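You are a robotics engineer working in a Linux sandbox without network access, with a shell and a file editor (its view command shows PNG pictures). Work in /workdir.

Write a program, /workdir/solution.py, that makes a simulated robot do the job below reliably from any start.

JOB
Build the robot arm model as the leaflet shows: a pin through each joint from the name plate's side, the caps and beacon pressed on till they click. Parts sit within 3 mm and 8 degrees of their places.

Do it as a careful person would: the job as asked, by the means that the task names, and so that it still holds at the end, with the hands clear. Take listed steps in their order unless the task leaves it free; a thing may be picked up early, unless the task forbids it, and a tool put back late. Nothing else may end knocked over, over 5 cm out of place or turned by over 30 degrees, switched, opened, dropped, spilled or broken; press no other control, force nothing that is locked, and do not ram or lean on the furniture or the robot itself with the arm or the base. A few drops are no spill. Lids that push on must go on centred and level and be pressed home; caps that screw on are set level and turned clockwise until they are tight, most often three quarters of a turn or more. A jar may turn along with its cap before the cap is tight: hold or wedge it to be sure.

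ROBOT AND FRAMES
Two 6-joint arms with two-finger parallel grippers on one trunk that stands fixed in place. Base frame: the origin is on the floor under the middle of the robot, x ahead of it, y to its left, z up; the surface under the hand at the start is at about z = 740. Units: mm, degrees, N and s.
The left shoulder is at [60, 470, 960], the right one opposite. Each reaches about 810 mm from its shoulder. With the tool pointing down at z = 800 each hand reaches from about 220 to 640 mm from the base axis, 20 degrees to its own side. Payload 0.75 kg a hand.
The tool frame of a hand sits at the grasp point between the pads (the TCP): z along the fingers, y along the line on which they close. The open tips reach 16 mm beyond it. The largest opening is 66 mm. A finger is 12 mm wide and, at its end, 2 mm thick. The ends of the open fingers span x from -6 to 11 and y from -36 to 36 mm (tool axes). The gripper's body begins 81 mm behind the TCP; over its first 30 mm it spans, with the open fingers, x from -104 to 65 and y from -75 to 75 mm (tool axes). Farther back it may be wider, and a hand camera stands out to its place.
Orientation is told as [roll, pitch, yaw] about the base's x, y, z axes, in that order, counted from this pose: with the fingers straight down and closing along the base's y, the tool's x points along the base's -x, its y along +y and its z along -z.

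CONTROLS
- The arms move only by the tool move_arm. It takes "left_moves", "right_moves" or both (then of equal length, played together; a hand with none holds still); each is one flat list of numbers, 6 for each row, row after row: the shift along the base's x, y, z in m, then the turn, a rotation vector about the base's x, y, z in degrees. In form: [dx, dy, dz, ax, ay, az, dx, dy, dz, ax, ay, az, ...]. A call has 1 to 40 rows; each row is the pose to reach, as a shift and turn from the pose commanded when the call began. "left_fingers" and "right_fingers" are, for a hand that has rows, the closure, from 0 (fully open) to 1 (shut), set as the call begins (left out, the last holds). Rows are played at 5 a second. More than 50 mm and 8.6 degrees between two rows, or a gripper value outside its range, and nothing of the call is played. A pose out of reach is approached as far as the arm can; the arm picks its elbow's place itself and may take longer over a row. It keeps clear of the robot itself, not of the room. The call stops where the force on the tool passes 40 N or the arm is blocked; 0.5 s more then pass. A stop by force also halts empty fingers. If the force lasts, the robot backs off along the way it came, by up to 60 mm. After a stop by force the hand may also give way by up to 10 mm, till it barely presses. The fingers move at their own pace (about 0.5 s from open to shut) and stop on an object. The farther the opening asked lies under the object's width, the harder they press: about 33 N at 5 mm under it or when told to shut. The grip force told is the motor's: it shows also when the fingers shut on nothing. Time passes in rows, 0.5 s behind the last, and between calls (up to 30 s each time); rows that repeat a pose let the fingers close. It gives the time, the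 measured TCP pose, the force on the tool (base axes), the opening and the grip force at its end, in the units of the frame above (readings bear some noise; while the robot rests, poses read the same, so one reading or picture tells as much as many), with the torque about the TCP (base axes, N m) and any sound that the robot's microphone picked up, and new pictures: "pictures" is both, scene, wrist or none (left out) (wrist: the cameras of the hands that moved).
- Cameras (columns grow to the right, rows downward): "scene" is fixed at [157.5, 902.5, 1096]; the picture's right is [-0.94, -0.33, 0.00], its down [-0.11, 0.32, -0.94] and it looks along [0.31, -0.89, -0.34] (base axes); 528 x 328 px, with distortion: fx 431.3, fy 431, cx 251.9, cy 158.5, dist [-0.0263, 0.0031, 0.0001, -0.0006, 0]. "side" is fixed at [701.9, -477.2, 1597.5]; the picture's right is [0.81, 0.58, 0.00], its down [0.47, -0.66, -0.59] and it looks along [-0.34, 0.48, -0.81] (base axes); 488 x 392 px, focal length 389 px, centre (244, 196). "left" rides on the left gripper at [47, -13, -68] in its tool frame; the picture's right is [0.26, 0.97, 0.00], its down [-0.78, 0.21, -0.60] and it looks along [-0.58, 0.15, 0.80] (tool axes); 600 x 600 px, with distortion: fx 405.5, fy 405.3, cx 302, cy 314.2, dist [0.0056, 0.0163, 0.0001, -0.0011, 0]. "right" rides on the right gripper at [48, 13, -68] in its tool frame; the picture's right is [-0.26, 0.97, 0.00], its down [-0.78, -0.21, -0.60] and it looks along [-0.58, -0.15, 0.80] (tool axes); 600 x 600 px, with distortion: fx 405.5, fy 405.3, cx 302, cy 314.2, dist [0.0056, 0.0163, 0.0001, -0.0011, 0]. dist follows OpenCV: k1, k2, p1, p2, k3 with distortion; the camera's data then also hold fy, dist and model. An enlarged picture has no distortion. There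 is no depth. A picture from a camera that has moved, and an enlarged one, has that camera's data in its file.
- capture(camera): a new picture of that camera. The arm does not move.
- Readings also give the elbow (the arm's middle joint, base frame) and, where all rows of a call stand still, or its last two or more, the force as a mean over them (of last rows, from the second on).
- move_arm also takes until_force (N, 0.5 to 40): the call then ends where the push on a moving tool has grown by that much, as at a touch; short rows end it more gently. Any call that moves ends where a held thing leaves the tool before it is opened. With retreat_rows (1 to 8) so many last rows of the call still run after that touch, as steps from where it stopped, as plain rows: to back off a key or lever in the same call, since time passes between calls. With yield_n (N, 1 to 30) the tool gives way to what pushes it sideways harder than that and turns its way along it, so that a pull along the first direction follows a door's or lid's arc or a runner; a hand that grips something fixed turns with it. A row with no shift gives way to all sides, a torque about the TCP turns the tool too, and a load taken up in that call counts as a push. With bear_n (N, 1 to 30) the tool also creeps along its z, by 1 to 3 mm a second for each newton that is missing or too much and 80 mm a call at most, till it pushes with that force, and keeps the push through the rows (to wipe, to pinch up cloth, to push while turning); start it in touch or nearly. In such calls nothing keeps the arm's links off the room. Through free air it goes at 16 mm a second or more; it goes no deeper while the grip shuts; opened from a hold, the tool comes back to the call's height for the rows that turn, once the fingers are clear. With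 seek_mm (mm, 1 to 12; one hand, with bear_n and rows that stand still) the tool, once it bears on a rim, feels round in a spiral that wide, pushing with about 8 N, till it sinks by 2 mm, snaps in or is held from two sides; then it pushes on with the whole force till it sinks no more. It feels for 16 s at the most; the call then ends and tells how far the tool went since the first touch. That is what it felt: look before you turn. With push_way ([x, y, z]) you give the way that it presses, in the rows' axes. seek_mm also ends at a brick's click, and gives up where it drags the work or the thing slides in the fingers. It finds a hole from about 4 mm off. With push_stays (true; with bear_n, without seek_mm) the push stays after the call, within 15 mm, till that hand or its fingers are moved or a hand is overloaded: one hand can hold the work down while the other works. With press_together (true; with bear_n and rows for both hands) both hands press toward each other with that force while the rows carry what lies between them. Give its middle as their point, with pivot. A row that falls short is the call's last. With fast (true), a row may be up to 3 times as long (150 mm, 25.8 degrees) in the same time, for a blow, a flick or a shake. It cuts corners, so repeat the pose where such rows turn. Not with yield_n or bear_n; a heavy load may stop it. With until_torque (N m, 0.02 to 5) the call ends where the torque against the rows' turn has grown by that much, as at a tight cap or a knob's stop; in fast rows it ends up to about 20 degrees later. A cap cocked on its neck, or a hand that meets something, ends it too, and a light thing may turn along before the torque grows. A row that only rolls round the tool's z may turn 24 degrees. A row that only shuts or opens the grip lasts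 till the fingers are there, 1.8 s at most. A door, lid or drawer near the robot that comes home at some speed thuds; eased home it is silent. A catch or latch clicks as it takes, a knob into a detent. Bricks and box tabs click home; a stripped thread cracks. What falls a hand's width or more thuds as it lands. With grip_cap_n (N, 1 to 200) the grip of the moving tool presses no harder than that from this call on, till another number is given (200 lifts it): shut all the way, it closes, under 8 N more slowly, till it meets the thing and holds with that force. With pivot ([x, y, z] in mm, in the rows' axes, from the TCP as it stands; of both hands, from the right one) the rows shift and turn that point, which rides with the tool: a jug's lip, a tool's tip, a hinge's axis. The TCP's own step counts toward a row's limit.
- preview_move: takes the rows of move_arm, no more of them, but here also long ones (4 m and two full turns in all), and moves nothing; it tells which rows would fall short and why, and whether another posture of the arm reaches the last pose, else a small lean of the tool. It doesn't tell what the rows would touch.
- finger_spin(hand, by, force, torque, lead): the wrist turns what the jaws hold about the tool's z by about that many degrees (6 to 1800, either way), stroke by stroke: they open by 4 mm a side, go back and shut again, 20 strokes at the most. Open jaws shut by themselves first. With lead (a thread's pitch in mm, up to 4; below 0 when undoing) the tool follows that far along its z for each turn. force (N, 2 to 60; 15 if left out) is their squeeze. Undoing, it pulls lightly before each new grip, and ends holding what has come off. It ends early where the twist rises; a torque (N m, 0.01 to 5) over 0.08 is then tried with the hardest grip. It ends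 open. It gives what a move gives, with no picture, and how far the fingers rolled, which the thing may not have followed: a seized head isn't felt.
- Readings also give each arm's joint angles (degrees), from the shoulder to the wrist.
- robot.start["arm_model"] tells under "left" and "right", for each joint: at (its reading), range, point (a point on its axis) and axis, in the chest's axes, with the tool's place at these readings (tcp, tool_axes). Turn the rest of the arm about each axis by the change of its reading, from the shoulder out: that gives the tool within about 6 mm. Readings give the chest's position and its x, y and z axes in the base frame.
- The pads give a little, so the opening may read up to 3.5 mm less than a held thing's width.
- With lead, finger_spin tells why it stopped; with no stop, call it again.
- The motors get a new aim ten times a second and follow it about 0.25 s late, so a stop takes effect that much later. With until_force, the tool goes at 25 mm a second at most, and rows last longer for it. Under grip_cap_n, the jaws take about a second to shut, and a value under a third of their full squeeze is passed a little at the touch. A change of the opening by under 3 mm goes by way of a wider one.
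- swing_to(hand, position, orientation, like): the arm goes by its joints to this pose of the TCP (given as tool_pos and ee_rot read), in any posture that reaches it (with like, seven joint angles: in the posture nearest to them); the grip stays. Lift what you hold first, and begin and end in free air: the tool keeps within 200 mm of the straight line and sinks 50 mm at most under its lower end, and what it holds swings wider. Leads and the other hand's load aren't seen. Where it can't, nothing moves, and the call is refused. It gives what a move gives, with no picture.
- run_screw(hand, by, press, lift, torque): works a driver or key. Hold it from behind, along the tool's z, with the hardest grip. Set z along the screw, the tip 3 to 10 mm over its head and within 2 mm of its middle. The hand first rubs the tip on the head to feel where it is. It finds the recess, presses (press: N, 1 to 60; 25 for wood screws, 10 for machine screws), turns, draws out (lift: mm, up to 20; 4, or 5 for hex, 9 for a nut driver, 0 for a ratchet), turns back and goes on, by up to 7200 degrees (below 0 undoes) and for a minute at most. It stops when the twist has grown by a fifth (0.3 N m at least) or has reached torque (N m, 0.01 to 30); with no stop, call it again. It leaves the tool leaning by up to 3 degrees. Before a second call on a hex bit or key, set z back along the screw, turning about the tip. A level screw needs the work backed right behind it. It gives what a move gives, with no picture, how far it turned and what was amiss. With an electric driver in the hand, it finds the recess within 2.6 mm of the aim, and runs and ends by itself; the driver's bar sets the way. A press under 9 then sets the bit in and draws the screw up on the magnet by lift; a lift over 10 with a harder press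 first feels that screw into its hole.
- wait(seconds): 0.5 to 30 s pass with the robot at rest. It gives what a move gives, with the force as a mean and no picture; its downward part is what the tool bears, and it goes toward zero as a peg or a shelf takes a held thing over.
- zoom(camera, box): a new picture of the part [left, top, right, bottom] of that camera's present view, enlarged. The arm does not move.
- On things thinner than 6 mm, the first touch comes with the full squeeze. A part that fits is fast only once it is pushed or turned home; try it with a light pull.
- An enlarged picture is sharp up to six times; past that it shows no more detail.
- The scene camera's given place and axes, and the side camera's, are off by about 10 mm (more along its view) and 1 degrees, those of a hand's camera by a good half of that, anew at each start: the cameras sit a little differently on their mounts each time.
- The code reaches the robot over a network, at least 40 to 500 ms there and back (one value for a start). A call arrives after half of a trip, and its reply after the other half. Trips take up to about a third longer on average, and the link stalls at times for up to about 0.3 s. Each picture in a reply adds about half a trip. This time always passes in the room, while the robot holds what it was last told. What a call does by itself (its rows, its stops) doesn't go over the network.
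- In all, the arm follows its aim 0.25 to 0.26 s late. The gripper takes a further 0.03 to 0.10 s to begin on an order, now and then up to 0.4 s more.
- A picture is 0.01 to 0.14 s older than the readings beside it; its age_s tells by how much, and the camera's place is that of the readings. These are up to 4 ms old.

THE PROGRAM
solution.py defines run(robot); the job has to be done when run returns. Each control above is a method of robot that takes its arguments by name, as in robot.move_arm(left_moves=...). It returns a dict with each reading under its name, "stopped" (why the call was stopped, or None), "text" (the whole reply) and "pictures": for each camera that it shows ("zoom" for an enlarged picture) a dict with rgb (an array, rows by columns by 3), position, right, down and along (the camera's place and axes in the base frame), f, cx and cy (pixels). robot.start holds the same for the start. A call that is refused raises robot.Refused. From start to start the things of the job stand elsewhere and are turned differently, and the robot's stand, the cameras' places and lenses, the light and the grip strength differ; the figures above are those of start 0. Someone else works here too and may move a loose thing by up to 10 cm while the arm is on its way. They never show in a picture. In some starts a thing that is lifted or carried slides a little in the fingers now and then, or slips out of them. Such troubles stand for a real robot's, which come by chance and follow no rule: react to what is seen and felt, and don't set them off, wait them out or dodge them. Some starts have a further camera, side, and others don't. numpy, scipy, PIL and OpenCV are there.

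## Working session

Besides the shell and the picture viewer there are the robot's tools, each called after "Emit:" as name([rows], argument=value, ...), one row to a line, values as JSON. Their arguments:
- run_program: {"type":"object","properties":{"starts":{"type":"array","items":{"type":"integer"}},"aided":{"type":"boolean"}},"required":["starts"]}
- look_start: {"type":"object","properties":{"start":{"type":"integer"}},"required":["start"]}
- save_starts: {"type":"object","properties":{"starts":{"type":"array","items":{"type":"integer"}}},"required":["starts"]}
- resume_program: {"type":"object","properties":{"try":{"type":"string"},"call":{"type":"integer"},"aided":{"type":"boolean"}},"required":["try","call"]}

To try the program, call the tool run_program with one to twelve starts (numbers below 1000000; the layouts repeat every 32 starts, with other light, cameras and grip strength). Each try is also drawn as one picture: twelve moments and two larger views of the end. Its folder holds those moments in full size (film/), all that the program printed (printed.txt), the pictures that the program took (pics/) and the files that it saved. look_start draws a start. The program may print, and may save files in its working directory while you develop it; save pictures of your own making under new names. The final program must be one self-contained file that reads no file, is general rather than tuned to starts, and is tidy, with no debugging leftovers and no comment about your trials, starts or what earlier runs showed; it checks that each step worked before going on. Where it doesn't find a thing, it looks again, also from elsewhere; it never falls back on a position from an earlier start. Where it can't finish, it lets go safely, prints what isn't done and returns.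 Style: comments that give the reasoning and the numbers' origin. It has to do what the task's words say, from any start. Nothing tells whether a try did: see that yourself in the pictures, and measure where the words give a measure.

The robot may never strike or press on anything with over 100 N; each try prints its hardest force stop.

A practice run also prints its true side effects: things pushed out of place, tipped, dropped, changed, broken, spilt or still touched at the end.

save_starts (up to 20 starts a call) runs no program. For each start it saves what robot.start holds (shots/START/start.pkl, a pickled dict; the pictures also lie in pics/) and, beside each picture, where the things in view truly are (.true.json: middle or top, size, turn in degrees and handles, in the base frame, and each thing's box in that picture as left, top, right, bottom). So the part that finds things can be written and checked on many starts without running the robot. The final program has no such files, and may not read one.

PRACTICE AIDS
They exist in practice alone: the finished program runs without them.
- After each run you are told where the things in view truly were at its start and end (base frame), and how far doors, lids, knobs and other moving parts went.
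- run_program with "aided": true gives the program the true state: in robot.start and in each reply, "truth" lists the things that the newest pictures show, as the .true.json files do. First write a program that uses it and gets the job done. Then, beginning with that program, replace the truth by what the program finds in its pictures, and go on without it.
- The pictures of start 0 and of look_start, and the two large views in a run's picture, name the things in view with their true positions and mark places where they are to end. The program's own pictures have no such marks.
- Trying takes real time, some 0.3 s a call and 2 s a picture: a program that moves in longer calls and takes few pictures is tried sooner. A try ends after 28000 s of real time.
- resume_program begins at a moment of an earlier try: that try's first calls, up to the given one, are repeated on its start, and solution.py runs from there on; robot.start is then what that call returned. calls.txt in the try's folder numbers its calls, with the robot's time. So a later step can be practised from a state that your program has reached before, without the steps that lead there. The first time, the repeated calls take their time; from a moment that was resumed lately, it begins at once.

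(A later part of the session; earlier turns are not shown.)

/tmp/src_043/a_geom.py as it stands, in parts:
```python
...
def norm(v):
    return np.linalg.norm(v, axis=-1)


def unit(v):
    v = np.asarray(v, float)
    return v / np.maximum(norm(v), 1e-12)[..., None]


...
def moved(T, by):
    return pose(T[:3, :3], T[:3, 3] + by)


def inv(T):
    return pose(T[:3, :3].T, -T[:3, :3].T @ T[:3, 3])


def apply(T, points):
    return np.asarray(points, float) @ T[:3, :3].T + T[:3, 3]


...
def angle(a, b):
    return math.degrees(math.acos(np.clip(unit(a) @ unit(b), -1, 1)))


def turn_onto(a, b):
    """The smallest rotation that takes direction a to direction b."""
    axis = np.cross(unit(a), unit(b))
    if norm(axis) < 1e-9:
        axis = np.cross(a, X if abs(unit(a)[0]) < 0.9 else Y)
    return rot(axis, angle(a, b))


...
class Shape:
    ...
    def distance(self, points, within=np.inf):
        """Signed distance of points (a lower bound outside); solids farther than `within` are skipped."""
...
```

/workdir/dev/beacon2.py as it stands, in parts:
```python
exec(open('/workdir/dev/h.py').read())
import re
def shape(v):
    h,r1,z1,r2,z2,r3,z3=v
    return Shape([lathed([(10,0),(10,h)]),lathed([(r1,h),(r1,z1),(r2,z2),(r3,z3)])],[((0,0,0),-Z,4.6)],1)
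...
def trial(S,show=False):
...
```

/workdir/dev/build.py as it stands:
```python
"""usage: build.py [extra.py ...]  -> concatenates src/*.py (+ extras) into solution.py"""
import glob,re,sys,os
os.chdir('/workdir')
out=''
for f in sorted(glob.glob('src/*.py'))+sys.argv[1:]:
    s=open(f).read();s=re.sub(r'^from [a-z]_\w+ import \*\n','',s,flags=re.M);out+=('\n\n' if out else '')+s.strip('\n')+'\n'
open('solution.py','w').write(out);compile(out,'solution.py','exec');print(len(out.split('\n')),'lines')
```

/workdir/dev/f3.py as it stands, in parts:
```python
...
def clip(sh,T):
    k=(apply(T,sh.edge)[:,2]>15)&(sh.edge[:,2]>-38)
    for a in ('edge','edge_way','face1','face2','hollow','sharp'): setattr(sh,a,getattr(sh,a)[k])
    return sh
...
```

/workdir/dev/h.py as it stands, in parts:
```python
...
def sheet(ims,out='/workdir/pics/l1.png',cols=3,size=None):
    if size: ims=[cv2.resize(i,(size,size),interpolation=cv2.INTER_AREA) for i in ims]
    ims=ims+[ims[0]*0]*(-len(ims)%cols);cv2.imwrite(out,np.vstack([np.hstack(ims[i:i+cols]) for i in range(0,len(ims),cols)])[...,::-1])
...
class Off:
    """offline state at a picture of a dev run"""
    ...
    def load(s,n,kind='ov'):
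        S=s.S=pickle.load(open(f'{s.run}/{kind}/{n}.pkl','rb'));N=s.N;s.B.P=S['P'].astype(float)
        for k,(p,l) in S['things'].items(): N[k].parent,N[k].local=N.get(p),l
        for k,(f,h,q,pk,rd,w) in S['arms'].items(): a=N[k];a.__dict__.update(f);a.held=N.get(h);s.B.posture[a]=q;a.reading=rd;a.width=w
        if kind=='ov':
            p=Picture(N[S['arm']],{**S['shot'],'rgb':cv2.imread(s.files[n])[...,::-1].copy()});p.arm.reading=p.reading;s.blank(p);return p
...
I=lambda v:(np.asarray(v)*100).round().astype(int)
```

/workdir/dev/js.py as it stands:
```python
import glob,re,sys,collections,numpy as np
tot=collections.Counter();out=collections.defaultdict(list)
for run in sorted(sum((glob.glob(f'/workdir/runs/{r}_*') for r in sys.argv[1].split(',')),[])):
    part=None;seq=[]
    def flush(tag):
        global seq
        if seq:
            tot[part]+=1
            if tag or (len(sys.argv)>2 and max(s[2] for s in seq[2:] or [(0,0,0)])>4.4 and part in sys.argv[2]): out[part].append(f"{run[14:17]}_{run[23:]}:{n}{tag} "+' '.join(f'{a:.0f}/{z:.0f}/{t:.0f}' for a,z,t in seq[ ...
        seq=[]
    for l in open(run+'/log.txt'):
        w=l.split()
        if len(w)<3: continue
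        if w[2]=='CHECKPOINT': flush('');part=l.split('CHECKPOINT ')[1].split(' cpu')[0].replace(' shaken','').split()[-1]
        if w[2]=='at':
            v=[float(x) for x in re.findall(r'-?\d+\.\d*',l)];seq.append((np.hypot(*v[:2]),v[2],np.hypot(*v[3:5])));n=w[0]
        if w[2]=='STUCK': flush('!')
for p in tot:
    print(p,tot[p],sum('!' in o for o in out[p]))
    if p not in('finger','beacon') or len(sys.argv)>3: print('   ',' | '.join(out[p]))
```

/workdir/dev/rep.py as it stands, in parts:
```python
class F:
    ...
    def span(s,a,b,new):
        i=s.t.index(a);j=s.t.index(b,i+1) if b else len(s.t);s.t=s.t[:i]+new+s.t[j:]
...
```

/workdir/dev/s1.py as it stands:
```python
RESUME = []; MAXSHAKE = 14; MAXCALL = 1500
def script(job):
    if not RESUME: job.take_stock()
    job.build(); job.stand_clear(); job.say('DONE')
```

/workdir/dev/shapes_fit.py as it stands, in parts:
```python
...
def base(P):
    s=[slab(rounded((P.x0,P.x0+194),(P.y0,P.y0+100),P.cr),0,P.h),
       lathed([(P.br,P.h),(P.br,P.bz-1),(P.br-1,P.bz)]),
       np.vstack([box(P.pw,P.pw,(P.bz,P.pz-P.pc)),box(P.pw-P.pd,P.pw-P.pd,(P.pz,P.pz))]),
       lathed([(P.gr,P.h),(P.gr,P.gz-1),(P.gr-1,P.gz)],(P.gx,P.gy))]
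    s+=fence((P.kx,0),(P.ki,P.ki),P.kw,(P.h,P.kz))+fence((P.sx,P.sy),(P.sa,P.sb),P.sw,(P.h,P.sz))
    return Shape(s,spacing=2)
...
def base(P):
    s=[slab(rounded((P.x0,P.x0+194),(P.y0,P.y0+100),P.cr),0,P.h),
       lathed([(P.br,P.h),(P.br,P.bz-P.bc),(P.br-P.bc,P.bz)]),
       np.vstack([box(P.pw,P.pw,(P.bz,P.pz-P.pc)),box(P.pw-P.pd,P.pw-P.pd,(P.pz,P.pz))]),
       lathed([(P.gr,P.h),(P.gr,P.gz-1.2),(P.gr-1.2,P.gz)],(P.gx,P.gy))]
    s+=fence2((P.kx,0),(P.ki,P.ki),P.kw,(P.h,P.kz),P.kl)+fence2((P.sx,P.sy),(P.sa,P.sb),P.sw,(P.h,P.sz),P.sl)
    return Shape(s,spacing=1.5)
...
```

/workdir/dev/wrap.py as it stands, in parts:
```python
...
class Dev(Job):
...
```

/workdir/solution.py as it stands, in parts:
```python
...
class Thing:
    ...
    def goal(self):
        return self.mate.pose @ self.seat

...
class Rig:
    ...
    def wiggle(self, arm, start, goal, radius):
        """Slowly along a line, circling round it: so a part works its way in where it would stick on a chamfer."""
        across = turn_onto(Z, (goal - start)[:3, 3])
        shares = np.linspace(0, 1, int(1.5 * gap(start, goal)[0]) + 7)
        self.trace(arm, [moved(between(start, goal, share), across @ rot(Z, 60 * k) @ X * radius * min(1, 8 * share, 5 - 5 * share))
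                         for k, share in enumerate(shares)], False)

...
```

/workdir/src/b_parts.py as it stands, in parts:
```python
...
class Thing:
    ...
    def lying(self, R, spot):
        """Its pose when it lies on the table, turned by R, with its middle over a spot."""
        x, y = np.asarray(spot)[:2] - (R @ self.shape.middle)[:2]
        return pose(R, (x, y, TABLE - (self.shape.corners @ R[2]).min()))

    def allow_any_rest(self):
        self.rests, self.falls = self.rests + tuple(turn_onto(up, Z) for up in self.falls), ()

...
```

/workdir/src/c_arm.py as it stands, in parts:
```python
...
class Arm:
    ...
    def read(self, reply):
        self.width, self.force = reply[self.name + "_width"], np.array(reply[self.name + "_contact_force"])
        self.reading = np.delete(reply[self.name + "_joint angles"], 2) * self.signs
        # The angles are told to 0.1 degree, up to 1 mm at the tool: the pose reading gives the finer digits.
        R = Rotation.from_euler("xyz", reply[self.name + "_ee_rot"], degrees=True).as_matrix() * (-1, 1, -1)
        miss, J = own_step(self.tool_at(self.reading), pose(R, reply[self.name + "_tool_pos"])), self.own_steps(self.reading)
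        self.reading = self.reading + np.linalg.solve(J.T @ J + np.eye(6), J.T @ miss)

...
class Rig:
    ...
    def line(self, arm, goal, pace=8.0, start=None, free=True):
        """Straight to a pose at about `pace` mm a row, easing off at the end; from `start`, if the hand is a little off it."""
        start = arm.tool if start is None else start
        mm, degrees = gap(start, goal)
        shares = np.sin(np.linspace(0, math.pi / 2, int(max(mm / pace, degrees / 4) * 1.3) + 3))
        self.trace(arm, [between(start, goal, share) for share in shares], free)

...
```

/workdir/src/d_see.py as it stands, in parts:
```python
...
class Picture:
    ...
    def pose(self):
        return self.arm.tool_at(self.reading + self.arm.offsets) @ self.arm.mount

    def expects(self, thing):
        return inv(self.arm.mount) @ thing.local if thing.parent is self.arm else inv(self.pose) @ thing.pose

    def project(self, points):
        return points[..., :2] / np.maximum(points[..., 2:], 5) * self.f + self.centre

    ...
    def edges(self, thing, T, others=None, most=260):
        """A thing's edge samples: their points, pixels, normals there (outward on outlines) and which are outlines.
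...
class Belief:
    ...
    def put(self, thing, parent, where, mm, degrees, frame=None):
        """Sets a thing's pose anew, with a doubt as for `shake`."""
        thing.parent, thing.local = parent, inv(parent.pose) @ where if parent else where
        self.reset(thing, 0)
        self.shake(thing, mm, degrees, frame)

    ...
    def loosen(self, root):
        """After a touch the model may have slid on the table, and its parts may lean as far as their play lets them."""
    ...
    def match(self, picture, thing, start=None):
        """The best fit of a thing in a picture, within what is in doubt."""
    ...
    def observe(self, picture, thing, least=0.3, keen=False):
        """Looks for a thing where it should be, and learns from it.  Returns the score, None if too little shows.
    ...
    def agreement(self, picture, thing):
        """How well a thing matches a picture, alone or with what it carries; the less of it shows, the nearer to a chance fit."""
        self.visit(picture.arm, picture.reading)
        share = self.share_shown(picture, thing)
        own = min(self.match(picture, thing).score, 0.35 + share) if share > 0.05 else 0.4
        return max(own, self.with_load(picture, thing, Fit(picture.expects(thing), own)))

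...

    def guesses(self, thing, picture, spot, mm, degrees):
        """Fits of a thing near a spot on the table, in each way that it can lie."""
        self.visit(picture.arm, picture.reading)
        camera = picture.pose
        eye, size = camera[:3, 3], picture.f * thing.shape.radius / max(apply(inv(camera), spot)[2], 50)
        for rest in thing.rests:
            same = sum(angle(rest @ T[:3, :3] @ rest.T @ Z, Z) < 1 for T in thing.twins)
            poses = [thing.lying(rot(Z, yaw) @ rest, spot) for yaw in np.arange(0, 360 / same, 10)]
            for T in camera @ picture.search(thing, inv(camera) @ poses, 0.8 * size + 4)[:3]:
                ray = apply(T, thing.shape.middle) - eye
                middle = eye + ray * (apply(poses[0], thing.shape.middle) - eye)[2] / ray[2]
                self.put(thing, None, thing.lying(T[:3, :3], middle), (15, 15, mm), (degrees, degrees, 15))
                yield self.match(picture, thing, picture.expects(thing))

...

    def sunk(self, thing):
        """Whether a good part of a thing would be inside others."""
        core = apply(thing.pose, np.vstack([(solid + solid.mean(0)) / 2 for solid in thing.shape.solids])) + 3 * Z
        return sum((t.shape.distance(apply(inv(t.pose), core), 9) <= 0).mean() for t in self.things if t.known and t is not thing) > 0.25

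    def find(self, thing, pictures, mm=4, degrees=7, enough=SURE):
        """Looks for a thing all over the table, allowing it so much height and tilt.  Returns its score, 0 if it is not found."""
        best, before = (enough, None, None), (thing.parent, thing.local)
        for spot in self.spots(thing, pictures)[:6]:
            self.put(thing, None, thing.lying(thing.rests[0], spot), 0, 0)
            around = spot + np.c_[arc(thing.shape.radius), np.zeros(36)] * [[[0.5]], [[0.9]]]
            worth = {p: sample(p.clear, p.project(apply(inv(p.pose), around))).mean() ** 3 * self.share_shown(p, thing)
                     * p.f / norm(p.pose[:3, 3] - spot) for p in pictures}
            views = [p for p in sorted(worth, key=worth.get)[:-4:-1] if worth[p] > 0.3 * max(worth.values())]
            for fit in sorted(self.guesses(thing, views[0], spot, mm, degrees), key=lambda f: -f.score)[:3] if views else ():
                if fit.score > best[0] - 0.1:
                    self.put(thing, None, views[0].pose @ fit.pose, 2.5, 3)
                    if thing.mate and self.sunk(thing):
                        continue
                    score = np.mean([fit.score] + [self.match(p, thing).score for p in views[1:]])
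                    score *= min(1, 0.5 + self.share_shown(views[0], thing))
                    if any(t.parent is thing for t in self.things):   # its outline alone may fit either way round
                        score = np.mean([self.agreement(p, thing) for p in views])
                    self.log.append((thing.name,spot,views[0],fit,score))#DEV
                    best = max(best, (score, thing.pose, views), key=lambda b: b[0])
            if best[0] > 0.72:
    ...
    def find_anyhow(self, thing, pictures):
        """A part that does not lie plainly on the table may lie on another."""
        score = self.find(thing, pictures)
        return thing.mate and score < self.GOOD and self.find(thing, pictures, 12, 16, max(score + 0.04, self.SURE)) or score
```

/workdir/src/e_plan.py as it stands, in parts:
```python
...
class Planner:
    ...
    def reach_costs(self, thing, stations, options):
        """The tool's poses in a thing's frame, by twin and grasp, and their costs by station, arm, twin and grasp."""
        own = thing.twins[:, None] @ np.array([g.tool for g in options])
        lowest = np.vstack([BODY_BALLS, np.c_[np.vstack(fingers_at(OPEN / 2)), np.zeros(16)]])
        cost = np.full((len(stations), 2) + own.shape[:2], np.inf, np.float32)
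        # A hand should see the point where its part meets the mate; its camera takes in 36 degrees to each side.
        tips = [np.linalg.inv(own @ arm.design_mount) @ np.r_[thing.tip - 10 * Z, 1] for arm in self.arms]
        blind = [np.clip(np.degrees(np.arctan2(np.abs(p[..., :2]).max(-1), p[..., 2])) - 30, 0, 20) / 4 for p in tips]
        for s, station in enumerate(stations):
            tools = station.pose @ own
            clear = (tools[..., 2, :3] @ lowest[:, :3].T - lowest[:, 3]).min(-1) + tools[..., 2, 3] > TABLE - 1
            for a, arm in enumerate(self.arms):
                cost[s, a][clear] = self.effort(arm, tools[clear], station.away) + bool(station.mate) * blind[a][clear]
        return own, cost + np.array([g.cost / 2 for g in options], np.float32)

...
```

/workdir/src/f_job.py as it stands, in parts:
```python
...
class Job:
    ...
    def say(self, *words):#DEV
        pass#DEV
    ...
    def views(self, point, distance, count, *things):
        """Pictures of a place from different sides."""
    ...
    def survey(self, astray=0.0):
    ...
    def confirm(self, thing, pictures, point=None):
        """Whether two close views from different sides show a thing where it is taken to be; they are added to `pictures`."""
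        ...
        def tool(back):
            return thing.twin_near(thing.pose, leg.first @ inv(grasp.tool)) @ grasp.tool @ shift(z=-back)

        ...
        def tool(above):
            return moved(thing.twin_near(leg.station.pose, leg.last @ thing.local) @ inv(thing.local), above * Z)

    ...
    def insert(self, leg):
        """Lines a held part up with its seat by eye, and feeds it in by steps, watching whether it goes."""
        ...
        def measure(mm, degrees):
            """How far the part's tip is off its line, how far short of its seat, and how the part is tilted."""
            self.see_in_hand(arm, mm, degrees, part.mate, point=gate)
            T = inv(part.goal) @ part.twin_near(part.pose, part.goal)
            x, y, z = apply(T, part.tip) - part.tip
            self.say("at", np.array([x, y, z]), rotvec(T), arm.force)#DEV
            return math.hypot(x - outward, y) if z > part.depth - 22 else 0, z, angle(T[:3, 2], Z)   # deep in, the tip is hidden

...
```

View /workdir/pics/m.png

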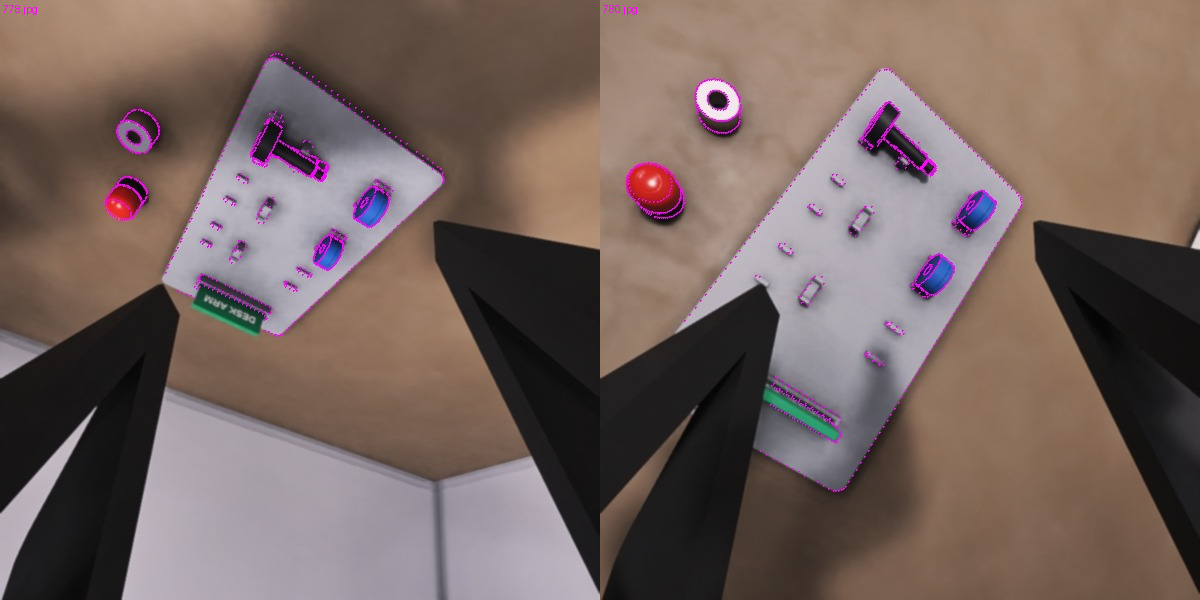

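```bash
cd /workdir; python dev/js.py 042,043,047,048,049 pin all | tr '|' '\n' | awk '{m=0; for(i=2;i<=NF;i++){split($i,a,"/"); if(a[3]>m && a[2]<36) m=a[3]}; if(m>=3) print}' | cut -c1-90; python dev/js.py 049
```

```text
    047_156:181! 1/16/0 2/12/4 
 049_197:223! 1/18/0 1/12/4
    048_161:216! 1/40/0 5/27/2 2/21/1 5/20/3 4/20/1 
 048_161:226! 1/40/0 8/30/5
    042_65:274! 1/28/1 0/17/2 1/5/2 1/4/3 5/3/2 
 042_65:307! 0/40/0 2/29/0 1/18/1 1/7/0 6/3/12 
 042_65:331 1/22/1 0/9/1 4/5/2 4/4/6 3/3/2 
 042_65:474 1/40/0 1/30/0 1/18/0 1/6/1 2/2/9 
 042_65:637! 0/42/0 1/31/1 0/21/2 1/9/2 8/7/4 
 042_68:278! 0/39/1 1/28/1 0/16/0 6/2/7 
 042_72:274! 1/39/1 1/27/1 1/16/1 5/2/9 
 042_72:292! 0/40/1 0/29/1 0/17/0 4/3/3 5/3/8 
 042_85:552! 0/40/0 1/28/0 0/19/1 0/8/1 4/2/4 
 042_90:420 0/41/0 1/30/1 0/20/1 0/7/1 1/2/11 
 043_109:360 1/39/0 1/28/2 1/18/3 2/11/5 0/1/0 
 043_99:367 1/29/2 1/20/5 1/12/5 2/12/7 0/2/1 
 047_140:377 2/39/0 1/40/0 1/27/1 1/14/1 4/3/4 
 047_143:267 1/39/0 1/27/0 0/15/0 4/2/7 
 047_145:286 0/30/0 1/19/1 1/8/1 4/4/4 5/3/7 
 048_162:370 1/40/0 2/29/1 1/18/1 0/6/0 8/4/14 
 048_162:501 0/39/0 1/27/2 0/17/1 2/3/6 
 048_166:251 1/40/0 1/27/0 0/15/1 8/2/7 
 048_167:391 1/18/0 1/7/1 3/4/5 3/4/2 3/3/2 
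 048_170:279 1/40/0 1/28/0 1/18/2 0/6/0 4/2/8 
 049_194:260 1/39/0 1/28/1 3/17/2 6/3/8 
 049_194:360 0/40/0 1/27/1 0/15/1 3/2/6 
 049_197:312 1/41/0 1/29/1 1/18/1 1/6/1 5/1/5 
 049_205:274 3/10/5 2/4/3 1/4/3 1/4/1 1/2/0 
 049_206:313 1/40/0 1/29/0 1/16/0 5/4/7 5/3/7 
 049_206:414! 0/40/0 1/30/5 2/20/6 2/14/8 
 049_206:429! 0/40/0 0/28/0 2/20/7 2/18/10 
 049_206:441! 0/40/0 2/28/1 2/21/9 
 049_206:465 1/20/6 1/14/6 1/5/3 1/5/3 1/5/1 
 049_215:267 5/39/0 1/27/0 0/16/1 4/4/6 4/2/6 
 049_222:289 1/29/0 1/18/2 1/7/4 2/6/4 0/1/2 
 049_223:557 1/40/1 1/29/0 0/19/1 4/7/7 4/2/6
    043_111:364! 1/39/0 1/27/0 2/13/5 3/10/7
    042_95:465! 1/16/1 4/12/7 
 043_103:457! 1/17/0 5/12/6 
 043_108:430! 1/17/0 4/12/7 
 047_144:562! 2/17/5 1/15/1 4/12/10 
 047_146:441! 0/18/1 3/13/6 
 049_197:483! 1/18/1 5/12/9 
 049_213:514! 2/17/1 1/16/0 5/12/7 
 049_215:436! 2/22/0 1/18/0 5/12/4 
 049_218:480! 1/15/1 6/12/8
    042_74:626! 3/42/1 0/33/1 1/18/1 1/7/1 5/-8/9
 042_72:737! 1/15/3 6/9/1 
 042_72:749! 2/13/0 1/14/0 2/9/5 
 042_90:679! 1/12/7 3/9/1 
 042_95:695! 0/14/3 6/10/1 
 043_102:635! 1/15/4 4/8/1 
 048_162:638! 0/14/0 10/2/3 
 048_162:647! 1/12/0 2/8/3 
 048_162:656! 1/12/0 12/-1/5 
 048_163:636! 0/15/0 1/8/3 
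 048_163:648! 4/16/1 0/15/0 8/4/3 
 048_170:736! 2/15/0 0/14/0 1/8/4 
 048_168:702! 1/14/0 4/9/3 
ring 12 0
    
cube 12 0
    
shoulder 12 0
    
motor 13 1
    049_197:223! 1/18/0 1/12/4
arm 12 0
    
pin 38 3
    049_206:414! 0/40/0 1/30/5 2/20/6 2/14/8 | 049_206:429! 0/40/0 0/28/0 2/20/7 2/18/10 | 049_206:441! 0/40/0 2/28/1 2/21/9
cap 36 2
    049_203:292! 2/27/0 1/10/0 2/6/0 | 049_213:615! 8/26/2 1/11/0 1/6/0
forearm 12 0
    
counterweight 15 4
    049_197:483! 1/18/1 5/12/9 | 049_213:514! 2/17/1 1/16/0 5/12/7 | 049_215:436! 2/22/0 1/18/0 5/12/4 | 049_218:480! 1/15/1 6/12/8
head 11 0
    
finger 22 0
beacon 16 5
plate 12 1
    049_219:683! 1/13/1 2/7/2
```

```bash
cd /workdir; cat > dev/at.py <<'E'
import sys,glob,re
for r in sys.argv[1].split(','):
  for run in sorted(glob.glob(f'/workdir/runs/{r}*')):
    cur=False;out=''
    for l in open(run+'/log.txt'):
        m=re.match(r'(\d+) \d+s plan (.*?) \[.*\((.*?)\)\]',l)
        if m:
            cur=sys.argv[2] in m.group(2)
            if cur: g=m.group(3).split(', ');out+=f' <{m.group(1)}{g[0][1]}{g[-1]}>'
        m=re.match(r'(\d+) \d+s at \[(.*?)\] \[(.*?)\]',l)
        if m and cur:
            x,y,z=map(float,m.group(2).split());a,b,c=map(float,m.group(3).split())
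            if z<float(sys.argv[3]): out+=f' {x:.1f},{y:.1f},{z:.0f}'+(f'({a:.0f},{b:.0f})' if max(abs(a),abs(b))>2 else '')
        if cur and 'STUCK' in l: out+=' !'
    print(run.split('t')[-1],out)
E
python dev/at.py 049 beacon 17; python dev/at.py 049 counterw 20
```

```text
194  <635r45> 0.1,-1.1,13 -0.7,1.2,3
195  <599r45> -1.1,-0.6,15 -0.3,-0.2,5 -0.1,-0.2,5 0.0,0.0,5 -0.0,0.2,5
197  <702r45> -0.7,-0.3,14 -3.3,1.6,9 ! 1.0,0.3,13 0.1,0.2,2
203  <622r45> -0.2,-0.2,14 -2.1,2.2,7 ! 0.8,-0.9,13 0.1,-0.7,3
205  <650r40> 0.7,-0.5,15 -0.3,-0.3,0
206 
213  <719r40> 1.2,-0.7,12 -0.4,-0.5,4
215  <630r40> 0.0,-0.0,15 -3.7,1.7,10 ! 0.6,-0.2,12 -0.6,2.5,10 ! -1.0,0.1,15 -0.2,0.2,2
218  <678r40> 0.5,0.5,13 -0.7,-0.0,6 0.1,-0.5,4
219  <631r40> -1.0,0.7,15 -2.7,0.0,9 ! -1.0,0.1,13 0.5,-0.3,3
222  <686r40> 1.2,-0.1,13 0.6,0.0,3
223  <681r40> 0.2,0.1,15 -0.4,-0.1,4
194  <410r26> -0.1,0.3,20 0.7,0.5,12 0.4,-0.1,0
195  <406r36> -0.3,-0.1,17 0.0,-0.2,3 0.2,-0.3,0
197  <465r26> -0.8,-0.0,18 4.4,-1.2,12(1,9) ! 2.2,0.6,15 0.0,0.7,14 -0.0,-0.3,0
203  <423r26> 0.1,-0.3,18 -0.4,-0.2,6 -0.5,0.1,0
205  <420r21> 0.5,-0.1,16 0.1,-0.2,0
206 
213  <493r26> -0.7,-1.5,17 -1.0,0.5,16 4.6,0.8,12(-1,7) ! -0.2,-0.3,17 0.3,-0.3,2
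215  <415r22> 0.3,1.1,18 5.0,0.9,12(-1,4) ! 0.2,0.9,16 0.1,0.2,1(-0,3)
218  <461r26> -0.4,0.7,15 6.3,0.8,12(-0,8) ! -0.0,0.2,20 -0.3,0.5,6 -0.1,-0.3,5 0.3,0.4,2 0.2,0.4,1
219  <401r31> 0.4,0.5,15 0.3,0.2,0
222  <449l4> 0.5,-1.5,15 -0.3,-1.6,16 -0.8,-0.2,14 0.8,0.0,1
223  <456r26> 0.7,0.8,16 -0.7,0.3,0
```

```bash
cd /workdir; sed -n 400,470p src/e_plan.py
```

```text
    def way_to_seat(self, thing):
        """Straight if that is easy, else by way of the table or of the other hand."""
        ways = [self.carry(thing, choice_of_grasps(thing), [self.seat(thing)])]
        if ways[0][1] > (14 if thing.parent else 8):   # what comes from a tray would roll or topple on the table
            legs, cost = self.carry(thing, choice_of_grasps(thing), [self.seat(thing)], self.free_stations(thing))
            ways.append((legs, cost + 6 * bool(thing.parent)))
            if ways[1][1] > 8:
                ways.append(self.hand_over(thing))
        self.cost = [round(float(w[1]), 1) for w in ways]#DEV
        return min(ways, key=lambda way: way[1])[0]

    def way_aside(self, thing):
        stations = self.free_stations(thing, APART) or self.free_stations(thing)
        return self.carry(thing, grasps(thing), stations)[0] or self.carry(thing, self.pickings(thing, 40, rough_grasps(thing)), stations)[0]

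    def walled_in(self, part):
        """The later parts that lie so near the model that no hand will get at them when their turn has come."""
        parts, found = self.kit.parts, []
        before = [(t.parent, t.local) for t in parts]
        for t in parts:
            if t.known and not t.parent and t is not part and norm(t.middle - self.kit.base.middle) < 220:
                found += [] if self.pickings(t, 1) else [t]
            t.parent, t.local = t.mate, t.seat
        for t, state in zip(parts, before):
            t.parent, t.local = state
        return found

    def stroke(self, thing):
        """How fingertips can bear on top of a part and draw it nearer over free table; best by one end, which turns it too."""
        tips, choices = np.vstack(fingers_at(6)), []
        for twin, (point, *_) in itertools.product(thing.twins[:2], thing.holds):
            above = apply(thing.pose @ twin, point) + np.arange(45, 0, -0.5)[:, None] * Z
            for top in above[thing.shape.distance(apply(inv(thing.pose), above)) <= 0][:1]:
                for arm, lean, roll in itertools.product(self.arms, range(20, 55, 8), (0, -50, 50)):
                    outward = rot(Z, heading(top - arm.shoulder))
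                    R = outward @ rot(Y, 180 - lean) @ rot(Z, roll)
                    tool = pose(R, top + 3 * Z - R @ tips[tips @ R[2] < (tips @ R[2]).min() + 0.1].mean(0))
                    for aside in range(-60, 61, 30) if arm.joints_for(tool)[1] < np.inf else ():
                        way = rot(Z, aside) @ outward @ (-50 * X)
                        cost = self.effort(arm, tool, way) + (abs(aside) + abs(roll)) / 50 - norm((top - thing.middle)[:2]) / 20
                        choices.append((cost, way, Leg(arm, Grasp(inv(thing.pose) @ tool, 6 - SPARE), tool)))
        for cost, way, leg in sorted(choices, key=lambda c: c[0]):
            swept = carried([moved(thing.pose, share * way + 3 * Z) for share in (0.3, 0.6, 1)], skin(thing))
            if min(self.room(swept, self.others(thing)).min(), self.room(leg.grasp.coming(leg.first), [thing]).min()) > 1 \
                    and cost + self.tightness(thing, leg.first, leg.grasp, way) < np.inf:
                return leg, way
        raise Trouble(f"no hand gets at the {thing.name}")

    def loose_parts(self, near):
        """The other parts that lie within a finger's breadth or two of this one, nearest first."""
        far = {t: cdist(*(carried(part.pose, skin(part))[:, :2] for part in (t, near))).min() for t in self.others(near) if t.mate and not t.parent}
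        return sorted((t for t in far if far[t] < 28), key=far.get)

    def lying_on(self, thing):
        """The parts that would be lifted along with this one."""
        lifted = carried([moved(thing.pose, up * Z) for up in range(6, 50, 4)], skin(thing))
        return [t for t in self.loose_parts(thing) if t.middle[2] > thing.middle[2] and self.room(lifted, [t]).min() < 0.5]

    def poke(self, thing, arms):
        """A pose in which a hand's fingertips stand against the top of a round thing."""
        options = pokes(thing.shape.high[2])
        tools = thing.pose @ thing.twins[:, None] @ np.array([g.tool for g in options])
        choices = []
        for arm in arms:
            joints, awkward = arm.joints_for(tools[:, :, None] @ np.array([shift(z=-6), shift(z=-STAND_OFF)]))
            # The camera sees most from above the fingers.
            costs = awkward.sum(2) + [g.cost for g in options] + tools[..., 2, 2] - tools[..., 2, 0]
            choices += [(costs[k, g], joints[k, g], Leg(arm, options[g], tools[k, g])) for k, g in np.argwhere(costs < np.inf)]
        for _, joints, leg in sorted(choices, key=lambda c: c[0]):
            if self.arm_room(leg.arm, joints, leg.grasp.opening, 35).min() > 2.5:
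                return leg
```

```bash
cd /workdir; cat > /tmp/e.py <<'E'
import sys
sys.path.insert(0,'/workdir/dev'); from rep import F
with F('src/e_plan.py') as r:
    r('own = thing.twins[:, None] @ np.array([g.tool for g in options])\n        lowest','own = thing.twins[:, None] @ np.reshape([g.tool for g in options], (-1, 4, 4))\n        lowest')
with F('src/d_see.py') as r:
    r('''                middle = eye + ray * (apply(poses[0], thing.shape.middle) - eye)[2] / ray[2]
                self.put(thing, None, thing.lying(T[:3, :3], middle), (15, 15, mm), (degrees, degrees, 15))
''','''                where = thing.lying(T[:3, :3], eye + ray * (apply(poses[0], thing.shape.middle) - eye)[2] / ray[2])
                while any(t.shape.distance(apply(inv(t.pose) @ where, thing.shape.edge), 9).min() < -1 for t in supports):
                    where = moved(where, -2 * unit(ray))
                self.put(thing, None, where, (15, 15, mm), (degrees, degrees, 15))
''')
    r('''    def guesses(self, thing, picture, spot, mm, degrees):
        """Fits of a thing near a spot on the table, in each way that it can lie."""''','''    def guesses(self, thing, picture, spot, mm, degrees, supports=()):
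        """Fits of a thing near a spot, on the table or on one of the supports, in each way that it can lie."""''')
    r('def find(self, thing, pictures, mm=4, degrees=7, enough=SURE):','def find(self, thing, pictures, mm=4, degrees=7, enough=SURE, supports=()):')
    r('self.guesses(thing, views[0], spot, mm, degrees)','self.guesses(thing, views[0], spot, mm, degrees, supports)')
    r('if thing.mate and self.sunk(thing):','if thing.mate and self.ruled_out(thing, views[0].pose[:3, 3]):')
    r.span('    def sunk(self, thing):','    def find(self, thing','''    def ruled_out(self, thing, eye):
        """Whether a good part of a thing would be inside others, or what is seen from the eye is another of its kind."""
        others = [t for t in self.things if t.known and t is not thing]
        core = apply(thing.pose, np.vstack([(solid + solid.mean(0)) / 2 for solid in thing.shape.solids])) + 3 * Z
        return sum((t.shape.distance(apply(inv(t.pose), core), 9) <= 0).mean() for t in others) > 0.25 \\
            or any(t.shape is thing.shape and angle(t.middle - eye, thing.middle - eye) < 1.3 for t in others)

''')
    r('''        """A part that does not lie plainly on the table may lie on another."""
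        score = self.find(thing, pictures)
        return thing.mate and score < self.GOOD and self.find(thing, pictures, 12, 16, max(score + 0.04, self.SURE)) or score''',
'''        """A part that does not lie plainly on the table may lie on another, on a tray or on the base."""
        score, supports = self.find(thing, pictures), [t for t in self.things if t.known and not t.mate]
        return thing.mate and score < self.GOOD and self.find(thing, pictures, 12, 16, max(score + 0.04, self.SURE), supports) or score''')
E
python /tmp/e.py; grep -n -A3 "for t in others)$" src/d_see.py | cut -c1-120; cat > /tmp/t6.py <<'E'
exec(open('/workdir/dev/h.py').read())
o=Off('049_start206');k=o.kit;pin=k.pins[1];pin.allow_any_rest()
for a,b,end in((493,543,545),(581,633,636),(652,703,706),(721,776,778),(493,548,551)):
    P=[o.load(n) for n in o.ns if a<=n<=b];o.load([n for n in o.ns if n>=end][0]);pin.parent=pin.local=None
    o.B.log.clear();s=o.B.find_anyhow(pin,P)
    print(a,len(P),round(s,2),pin.known and (pin.middle,pin.pose[:3,2]),[(l[1][:2].astype(int).tolist(),I(l[3].score),I(l[4])) for l in o.B.log][:6])
if pin.known:
    for f in (o.pl.way_to_seat,o.pl.way_aside):
        legs=f(pin);print([(l.arm.name,l.grasp.width,round(angle(l.first[:3,2],-Z)),round(angle(l.last[:3,2],-Z))) for l in legs],o.pl.cost)
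E
time python /tmp/t6.py
```

```text
447:            or any(t.shape is thing.shape and angle(t.middle - eye, thing.middle - eye) < 1.3 for t in others)
448-
449-    def find(self, thing, pictures, mm=4, degrees=7, enough=SURE, supports=()):
450-        """Looks for a thing all over the table, allowing it so much height and tilt.  Returns its score, 0 if it is
493 24 0.5 (array([343.03, -49.36, 771.42]), array([-0.92,  0.08,  0.39])) [([413, 58], np.int64(39), np.int64(34)), ([329, -54], np.int64(71), np.int64(50)), ([329, -54], np.int64(67), np.int64(49)), ([329, -54], np.int64(47), np.int64(43))]
581 24 0.48 (array([342.53, -49.44, 777.85]), array([-0.99,  0.  ,  0.15])) [([425, 382], np.int64(37), np.int64(32)), ([329, -54], np.int64(62), np.int64(48))]
652 24 0.51 (array([342.39, -49.43, 779.22]), array([-0.99, -0.04,  0.14])) [([409, 58], np.int64(36), np.int64(34)), ([329, -54], np.int64(61), np.int64(51))]
721 26 0.0 False [([429, 386], np.int64(41), np.int64(31)), ([405, 26], np.int64(36), np.int64(31)), ([429, 386], np.int64(40), np.int64(33)), ([429, 386], np.int64(38), np.int64(32)), ([373, -134], np.int64(43), np.int64(36)), ([373, -134], np.int64(40), np.int64(35))]
493 26 0.0 False [([329, -50], np.int64(56), np.int64(39)), ([329, -50], np.int64(43), np.int64(44)), ([329, -50], np.int64(43), np.int64(45))]
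real	0m17.760s
user	0m17.933s
sys	0m0.320s
```

```bash
cd /workdir; cat > /tmp/t7.py <<'E'
exec(open('/workdir/dev/h.py').read())
o=Off('049_start206');k=o.kit;pin=k.pins[1];pin.allow_any_rest()
P=[o.load(n) for n in (545,548,469,470)];o.load(551);B=o.B
R=turn_onto(Z,(-.99,0.14,0));B.put(pin,None,pose(R,np.array([342,-45,781])-R@pin.shape.middle),3,8)
print([B.observe(p,pin,0.1,True) for p in P],pin.middle,pin.pose[:3,2],[B.agreement(p,pin) for p in P])
ims=[]
for p in P:
    E=p.expects(pin);c=np.clip(p.project(apply(E,pin.shape.middle)).astype(int),75,525)
    im=cv2.resize(cv2.convertScaleAbs(p.rgb,alpha=2.2)[c[1]-75:c[1]+75,c[0]-75:c[0]+75],None,fx=3,fy=3,interpolation=cv2.INTER_CUBIC)
    for u,v in p.edges(pin,E,[],150)[1]: cv2.circle(im,(int((u-c[0]+75.5)*3),int((v-c[1]+75.5)*3)),1,(0,255,255),-1)
    ims.append(im)
sheet(ims,cols=4)
for f in (o.pl.way_to_seat,o.pl.way_aside):
    legs=f(pin);print([(l.arm.name,l.grasp.width,round(angle(l.first[:3,2],-Z)),round(angle(l.last[:3,2],-Z))) for l in legs],o.pl.cost)
E
time python /tmp/t7.py
```

```text
[np.float64(0.33876571192497756), np.float64(0.1374161929174683), np.float64(0.13145767168376915), np.float64(0.5710208556949202)] [338.82 -54.68 777.26] [-0.68  0.12 -0.72] [np.float64(0.6703826168264186), np.float64(0.6723210892417671), np.float64(0.5236873448806442), np.float64(0.609111654724226)]
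[] [inf, inf, inf]
[('right', 22, 30, 30)] [inf, inf, inf]
real	2m16.536s
user	2m16.696s
sys	0m0.369s
```

View /workdir/pics/l1.png

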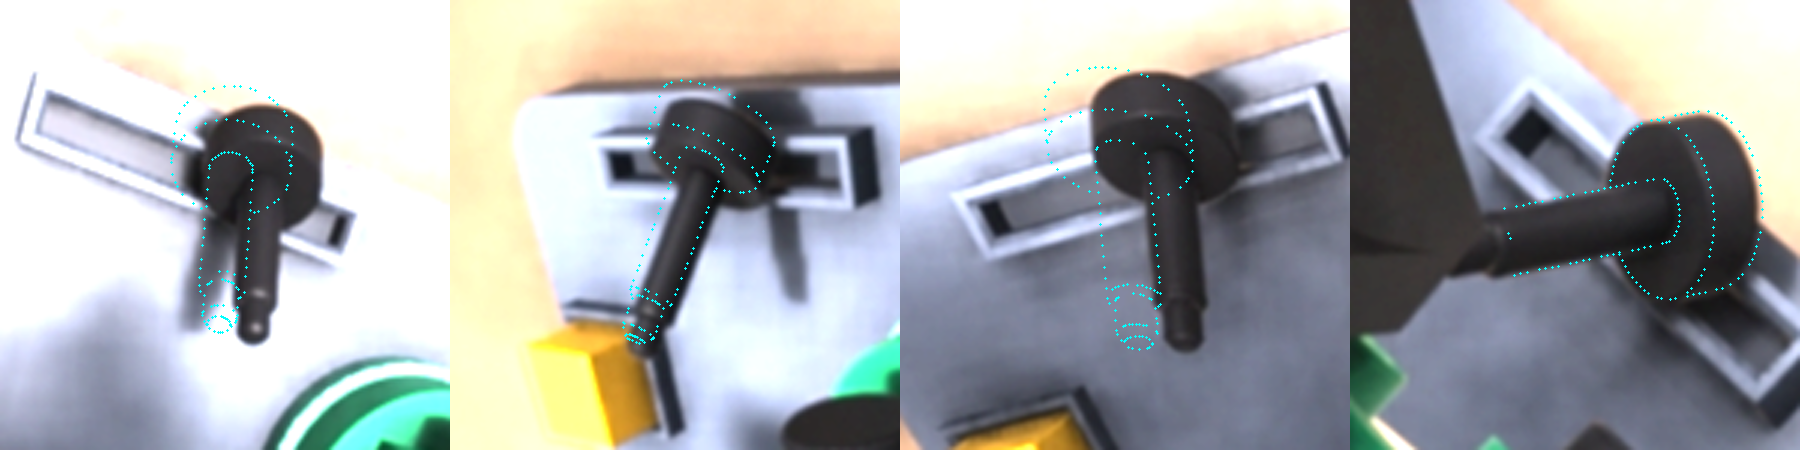

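```bash
cd /workdir; cat > /tmp/e.py <<'E'
import sys
sys.path.insert(0,'/workdir/dev'); from rep import F
with F('src/b_parts.py') as r:
    r('''            part.falls = [-Z] + [(0, 99, 12)] * (part in self.fingers)
''','''            part.falls = -Z, (0, 99, 12) if part in self.fingers else X - Z   # a pin's head can also catch in a slot
''')
with F('src/f_job.py') as r:
    r('''                if part in kit.links and tilt > 3.5:   # it has turned in the fingers, and would wedge
''','''                if tilt > 3.5 and (part in kit.links or part in kit.pins and left > 10):   # it has turned in the fingers, and would wedge
''')
    r('''        measure(2, 5)
        if part in kit.caps:''','''        measure(2, 5)
        upright = inv(kit.base.pose) @ part.goal
        if part in kit.caps:''')
    r('''        if part is kit.beacon and rig.clicks == clicks:
''','''        bent = (part.goal - kit.base.pose @ upright)[:3, 3]
        if part in kit.pins and norm(bent) > 5:   # let go now, the model would spring back and fling the pin out
            self.say("BENT", bent)#DEV
            rig.line(arm, moved(arm.tool, -0.8 * bent), 1.5, free=False)
            self.belief.loosen(kit.base)
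            measure(0.8, 2)
        if part is kit.beacon and rig.clicks == clicks:
''')
    r('''        if not (belief.find_anyhow(thing, pictures + self.survey(40)) and self.confirm(thing, pictures)):
''','''        close = []
        if not (belief.find_anyhow(thing, pictures + self.survey(40)) and found_near(close)):
''')
    r('''            if self.confirm(thing, pictures) or belief.find_anyhow(thing, pictures) and self.confirm(thing, pictures):
''','''            if found_near(pictures):
''')
    r('''        self.located.add(thing)
''','''
        def found_near(views):
            return self.confirm(thing, views) or belief.find_anyhow(thing, views) and self.confirm(thing, views)

        self.located.add(thing)
''')
    r('''        close = []
        if not (belief.find_anyhow(thing, pictures + self.survey(40)) and found_near(close)):''','''        if not (belief.find_anyhow(thing, pictures + self.survey(40)) and found_near([])):''')
    r('''    except Trouble as trouble:
        print(f"Stopped: {trouble}.")
''','''    except Exception as error:   # whatever the cause, the hands still have to let go and stand clear
        print(f"Stopped: {error}.")
''')
E
python /tmp/e.py; sed -i 's/^if pin.known:/if 0:/; s/(493,548,551)/(545,548,551)/; s/,\[(l\[1\].*$/)/' /tmp/t6.py; python /tmp/t6.py; cat dev/s2.py 2>/dev/null | head -30; ls dev
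```

```text
493 24 0.65 (array([342.5 , -47.91, 768.07]), array([-0.7 ,  0.12, -0.7 ]))
581 24 0.68 (array([343.33, -47.56, 769.36]), array([-0.69,  0.11, -0.71]))
652 24 0.66 (array([343.97, -46.84, 769.09]), array([-0.7 ,  0.11, -0.71]))
721 26 0.65 (array([340.27, -45.86, 770.51]), array([-0.68,  0.12, -0.72]))
545 2 0.66 (array([341.11, -46.42, 768.87]), array([-0.7 ,  0.11, -0.7 ]))
RESUME = None
def script(job):
    rig = job.rig; rng = np.random.default_rng(int(rig.left.reading[0] * 1000) % 1000)
    for a in rig.arms: rig.regain_aim(a)
    for a in rig.arms:
        n = 0
        while n < 17:
            R = rot(Z, rng.uniform(0, 360)) @ rot(Y, rng.uniform(0, 55)) @ rot(Z, rng.uniform(0, 360)) @ np.diag([-1., 1, -1])
            T = pose(R, (rng.uniform(280, 540), a.side * rng.uniform(-60, 250), rng.uniform(900, 960)))
            d = -Z if rng.random() < .5 else rot(Z, rng.uniform(0, 360)) @ X
            q, c = a.joints_for(np.array([T, moved(T, 50 * d)]))
            if c.max() > 2 or job.planner.arm_room(a, q, 66).min() < 19 or job.planner.arm_balls(a, q, 66)[..., 0].max() > 620: continue
            n += 1
            job.go(a, T)
            for s, pace in ((20, 6), (30, 3), (43, 3)):
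                rig.line(a, moved(T, s * d), pace); job.say(s, d, step_between(a.tool, moved(T, s * d), np.zeros(3)))
D.pkl
at.py
basic.py
beacon.py
beacon2.py
build.py
c1.py
col.pkl
col.py
col2.py
crop.py
dv.py
f1.py
f2.py
f3.py
f4.py
f5.py
f6.py
f7.py
fit0.py
fw.py
fw2.py
fw3.py
fx.pkl
fx.py
fy.py
fz.py
g1.py
g2.py
g3.py
g4.py
g5.py
go
h.py
js.py
lay.pkl
lay.py
layouts.pkl
lc
lg
lint.py
lw
m1.py
m10.py
m11.py
m2.py
m3.py
m4.py
m5.py
m6.py
m7.py
m8.py
m9.py
mo
mont.py
p1.py
p10.py
p11.py
p12.py
p2.py
p3.py
p4.py
p5.py
p6.py
p7.py
p8.py
p9.py
q.py
rep.py
s1.py
s2.py
sc.py
shapes_fit.py
sm
st
sv.py
t1.py
t10.py
t11.py
t12.py
t2.py
t3.py
t4.py
t5.py
t6.py
t7.py
t8.py
t9.py
tr.py
tt.py
tune.py
v1.py
v2.py
v3.py
v4.py
ways.pkl
wrap.py
x1.py
zc.py
```

```bash
cd /workdir; cat > /tmp/e.py <<'E'
import sys
sys.path.insert(0,'/workdir/dev'); from rep import F
with F('src/f_job.py') as r:
    r('self.trial(feed, lambda: rig.line(arm, tool(hover)), measure)#DEV','self.trial(arm, part, tool, measure, hover)#DEV')
E
python /tmp/e.py; cat > dev/tr2.py <<'E'
def _trial(s, arm, part, tool, measure, hover):
    kit, rig = s.kit, s.rig
    if part not in (kit.weight, kit.beacon, kit.motor) or part in s.__dict__.setdefault('tried', set()): return
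    s.tried.add(part); arm.way_out = tool(hover)
    for radius in np.random.default_rng(s.px.n).permutation([0.0, 0.5, 1.0] * (2 if part is kit.motor else 4)):
        for _ in range(5):
            rig.line(arm, tool(part.depth + 5), 6)
            aside, left, tilt = measure(0.3, 0.7)
            if aside < 1.5: break
        a = (inv(part.goal) @ part.pose)[:3, 3]; way = arm.way.copy(); T0 = arm.tool; R = part.goal[:3, :3]
        seated, axis = tool(0), part.goal[:3, 2]
        start = moved(seated, axis * (axis @ (arm.tool - seated)[:3, 3]))
        rig.wiggle(arm, start, moved(start, -(left - part.depth + 5) * axis), radius)
        d = (arm.tool - T0)[:3, 3] @ R + a
        s.belief.loosen(kit.base)
        aside, left, tilt = measure(0.8, 2)
        s.say('TRIAL', part.name, radius, int(left < part.depth - 2), a, d, way[:3], left)
        rig.line(arm, tool(hover), 9); s.belief.loosen(kit.base)
        if left >= part.depth - 2: measure(2, 5)
    measure(2, 5)
Dev.trial = _trial
E
dev/go 14 2000; python dev/build.py dev/wrap.py dev/tr2.py dev/s1.py; sed -i 's/norm(bent) > 5:/norm(bent) > 2.5:/' solution.py
```

```text
2522 lines
2545 lines
```

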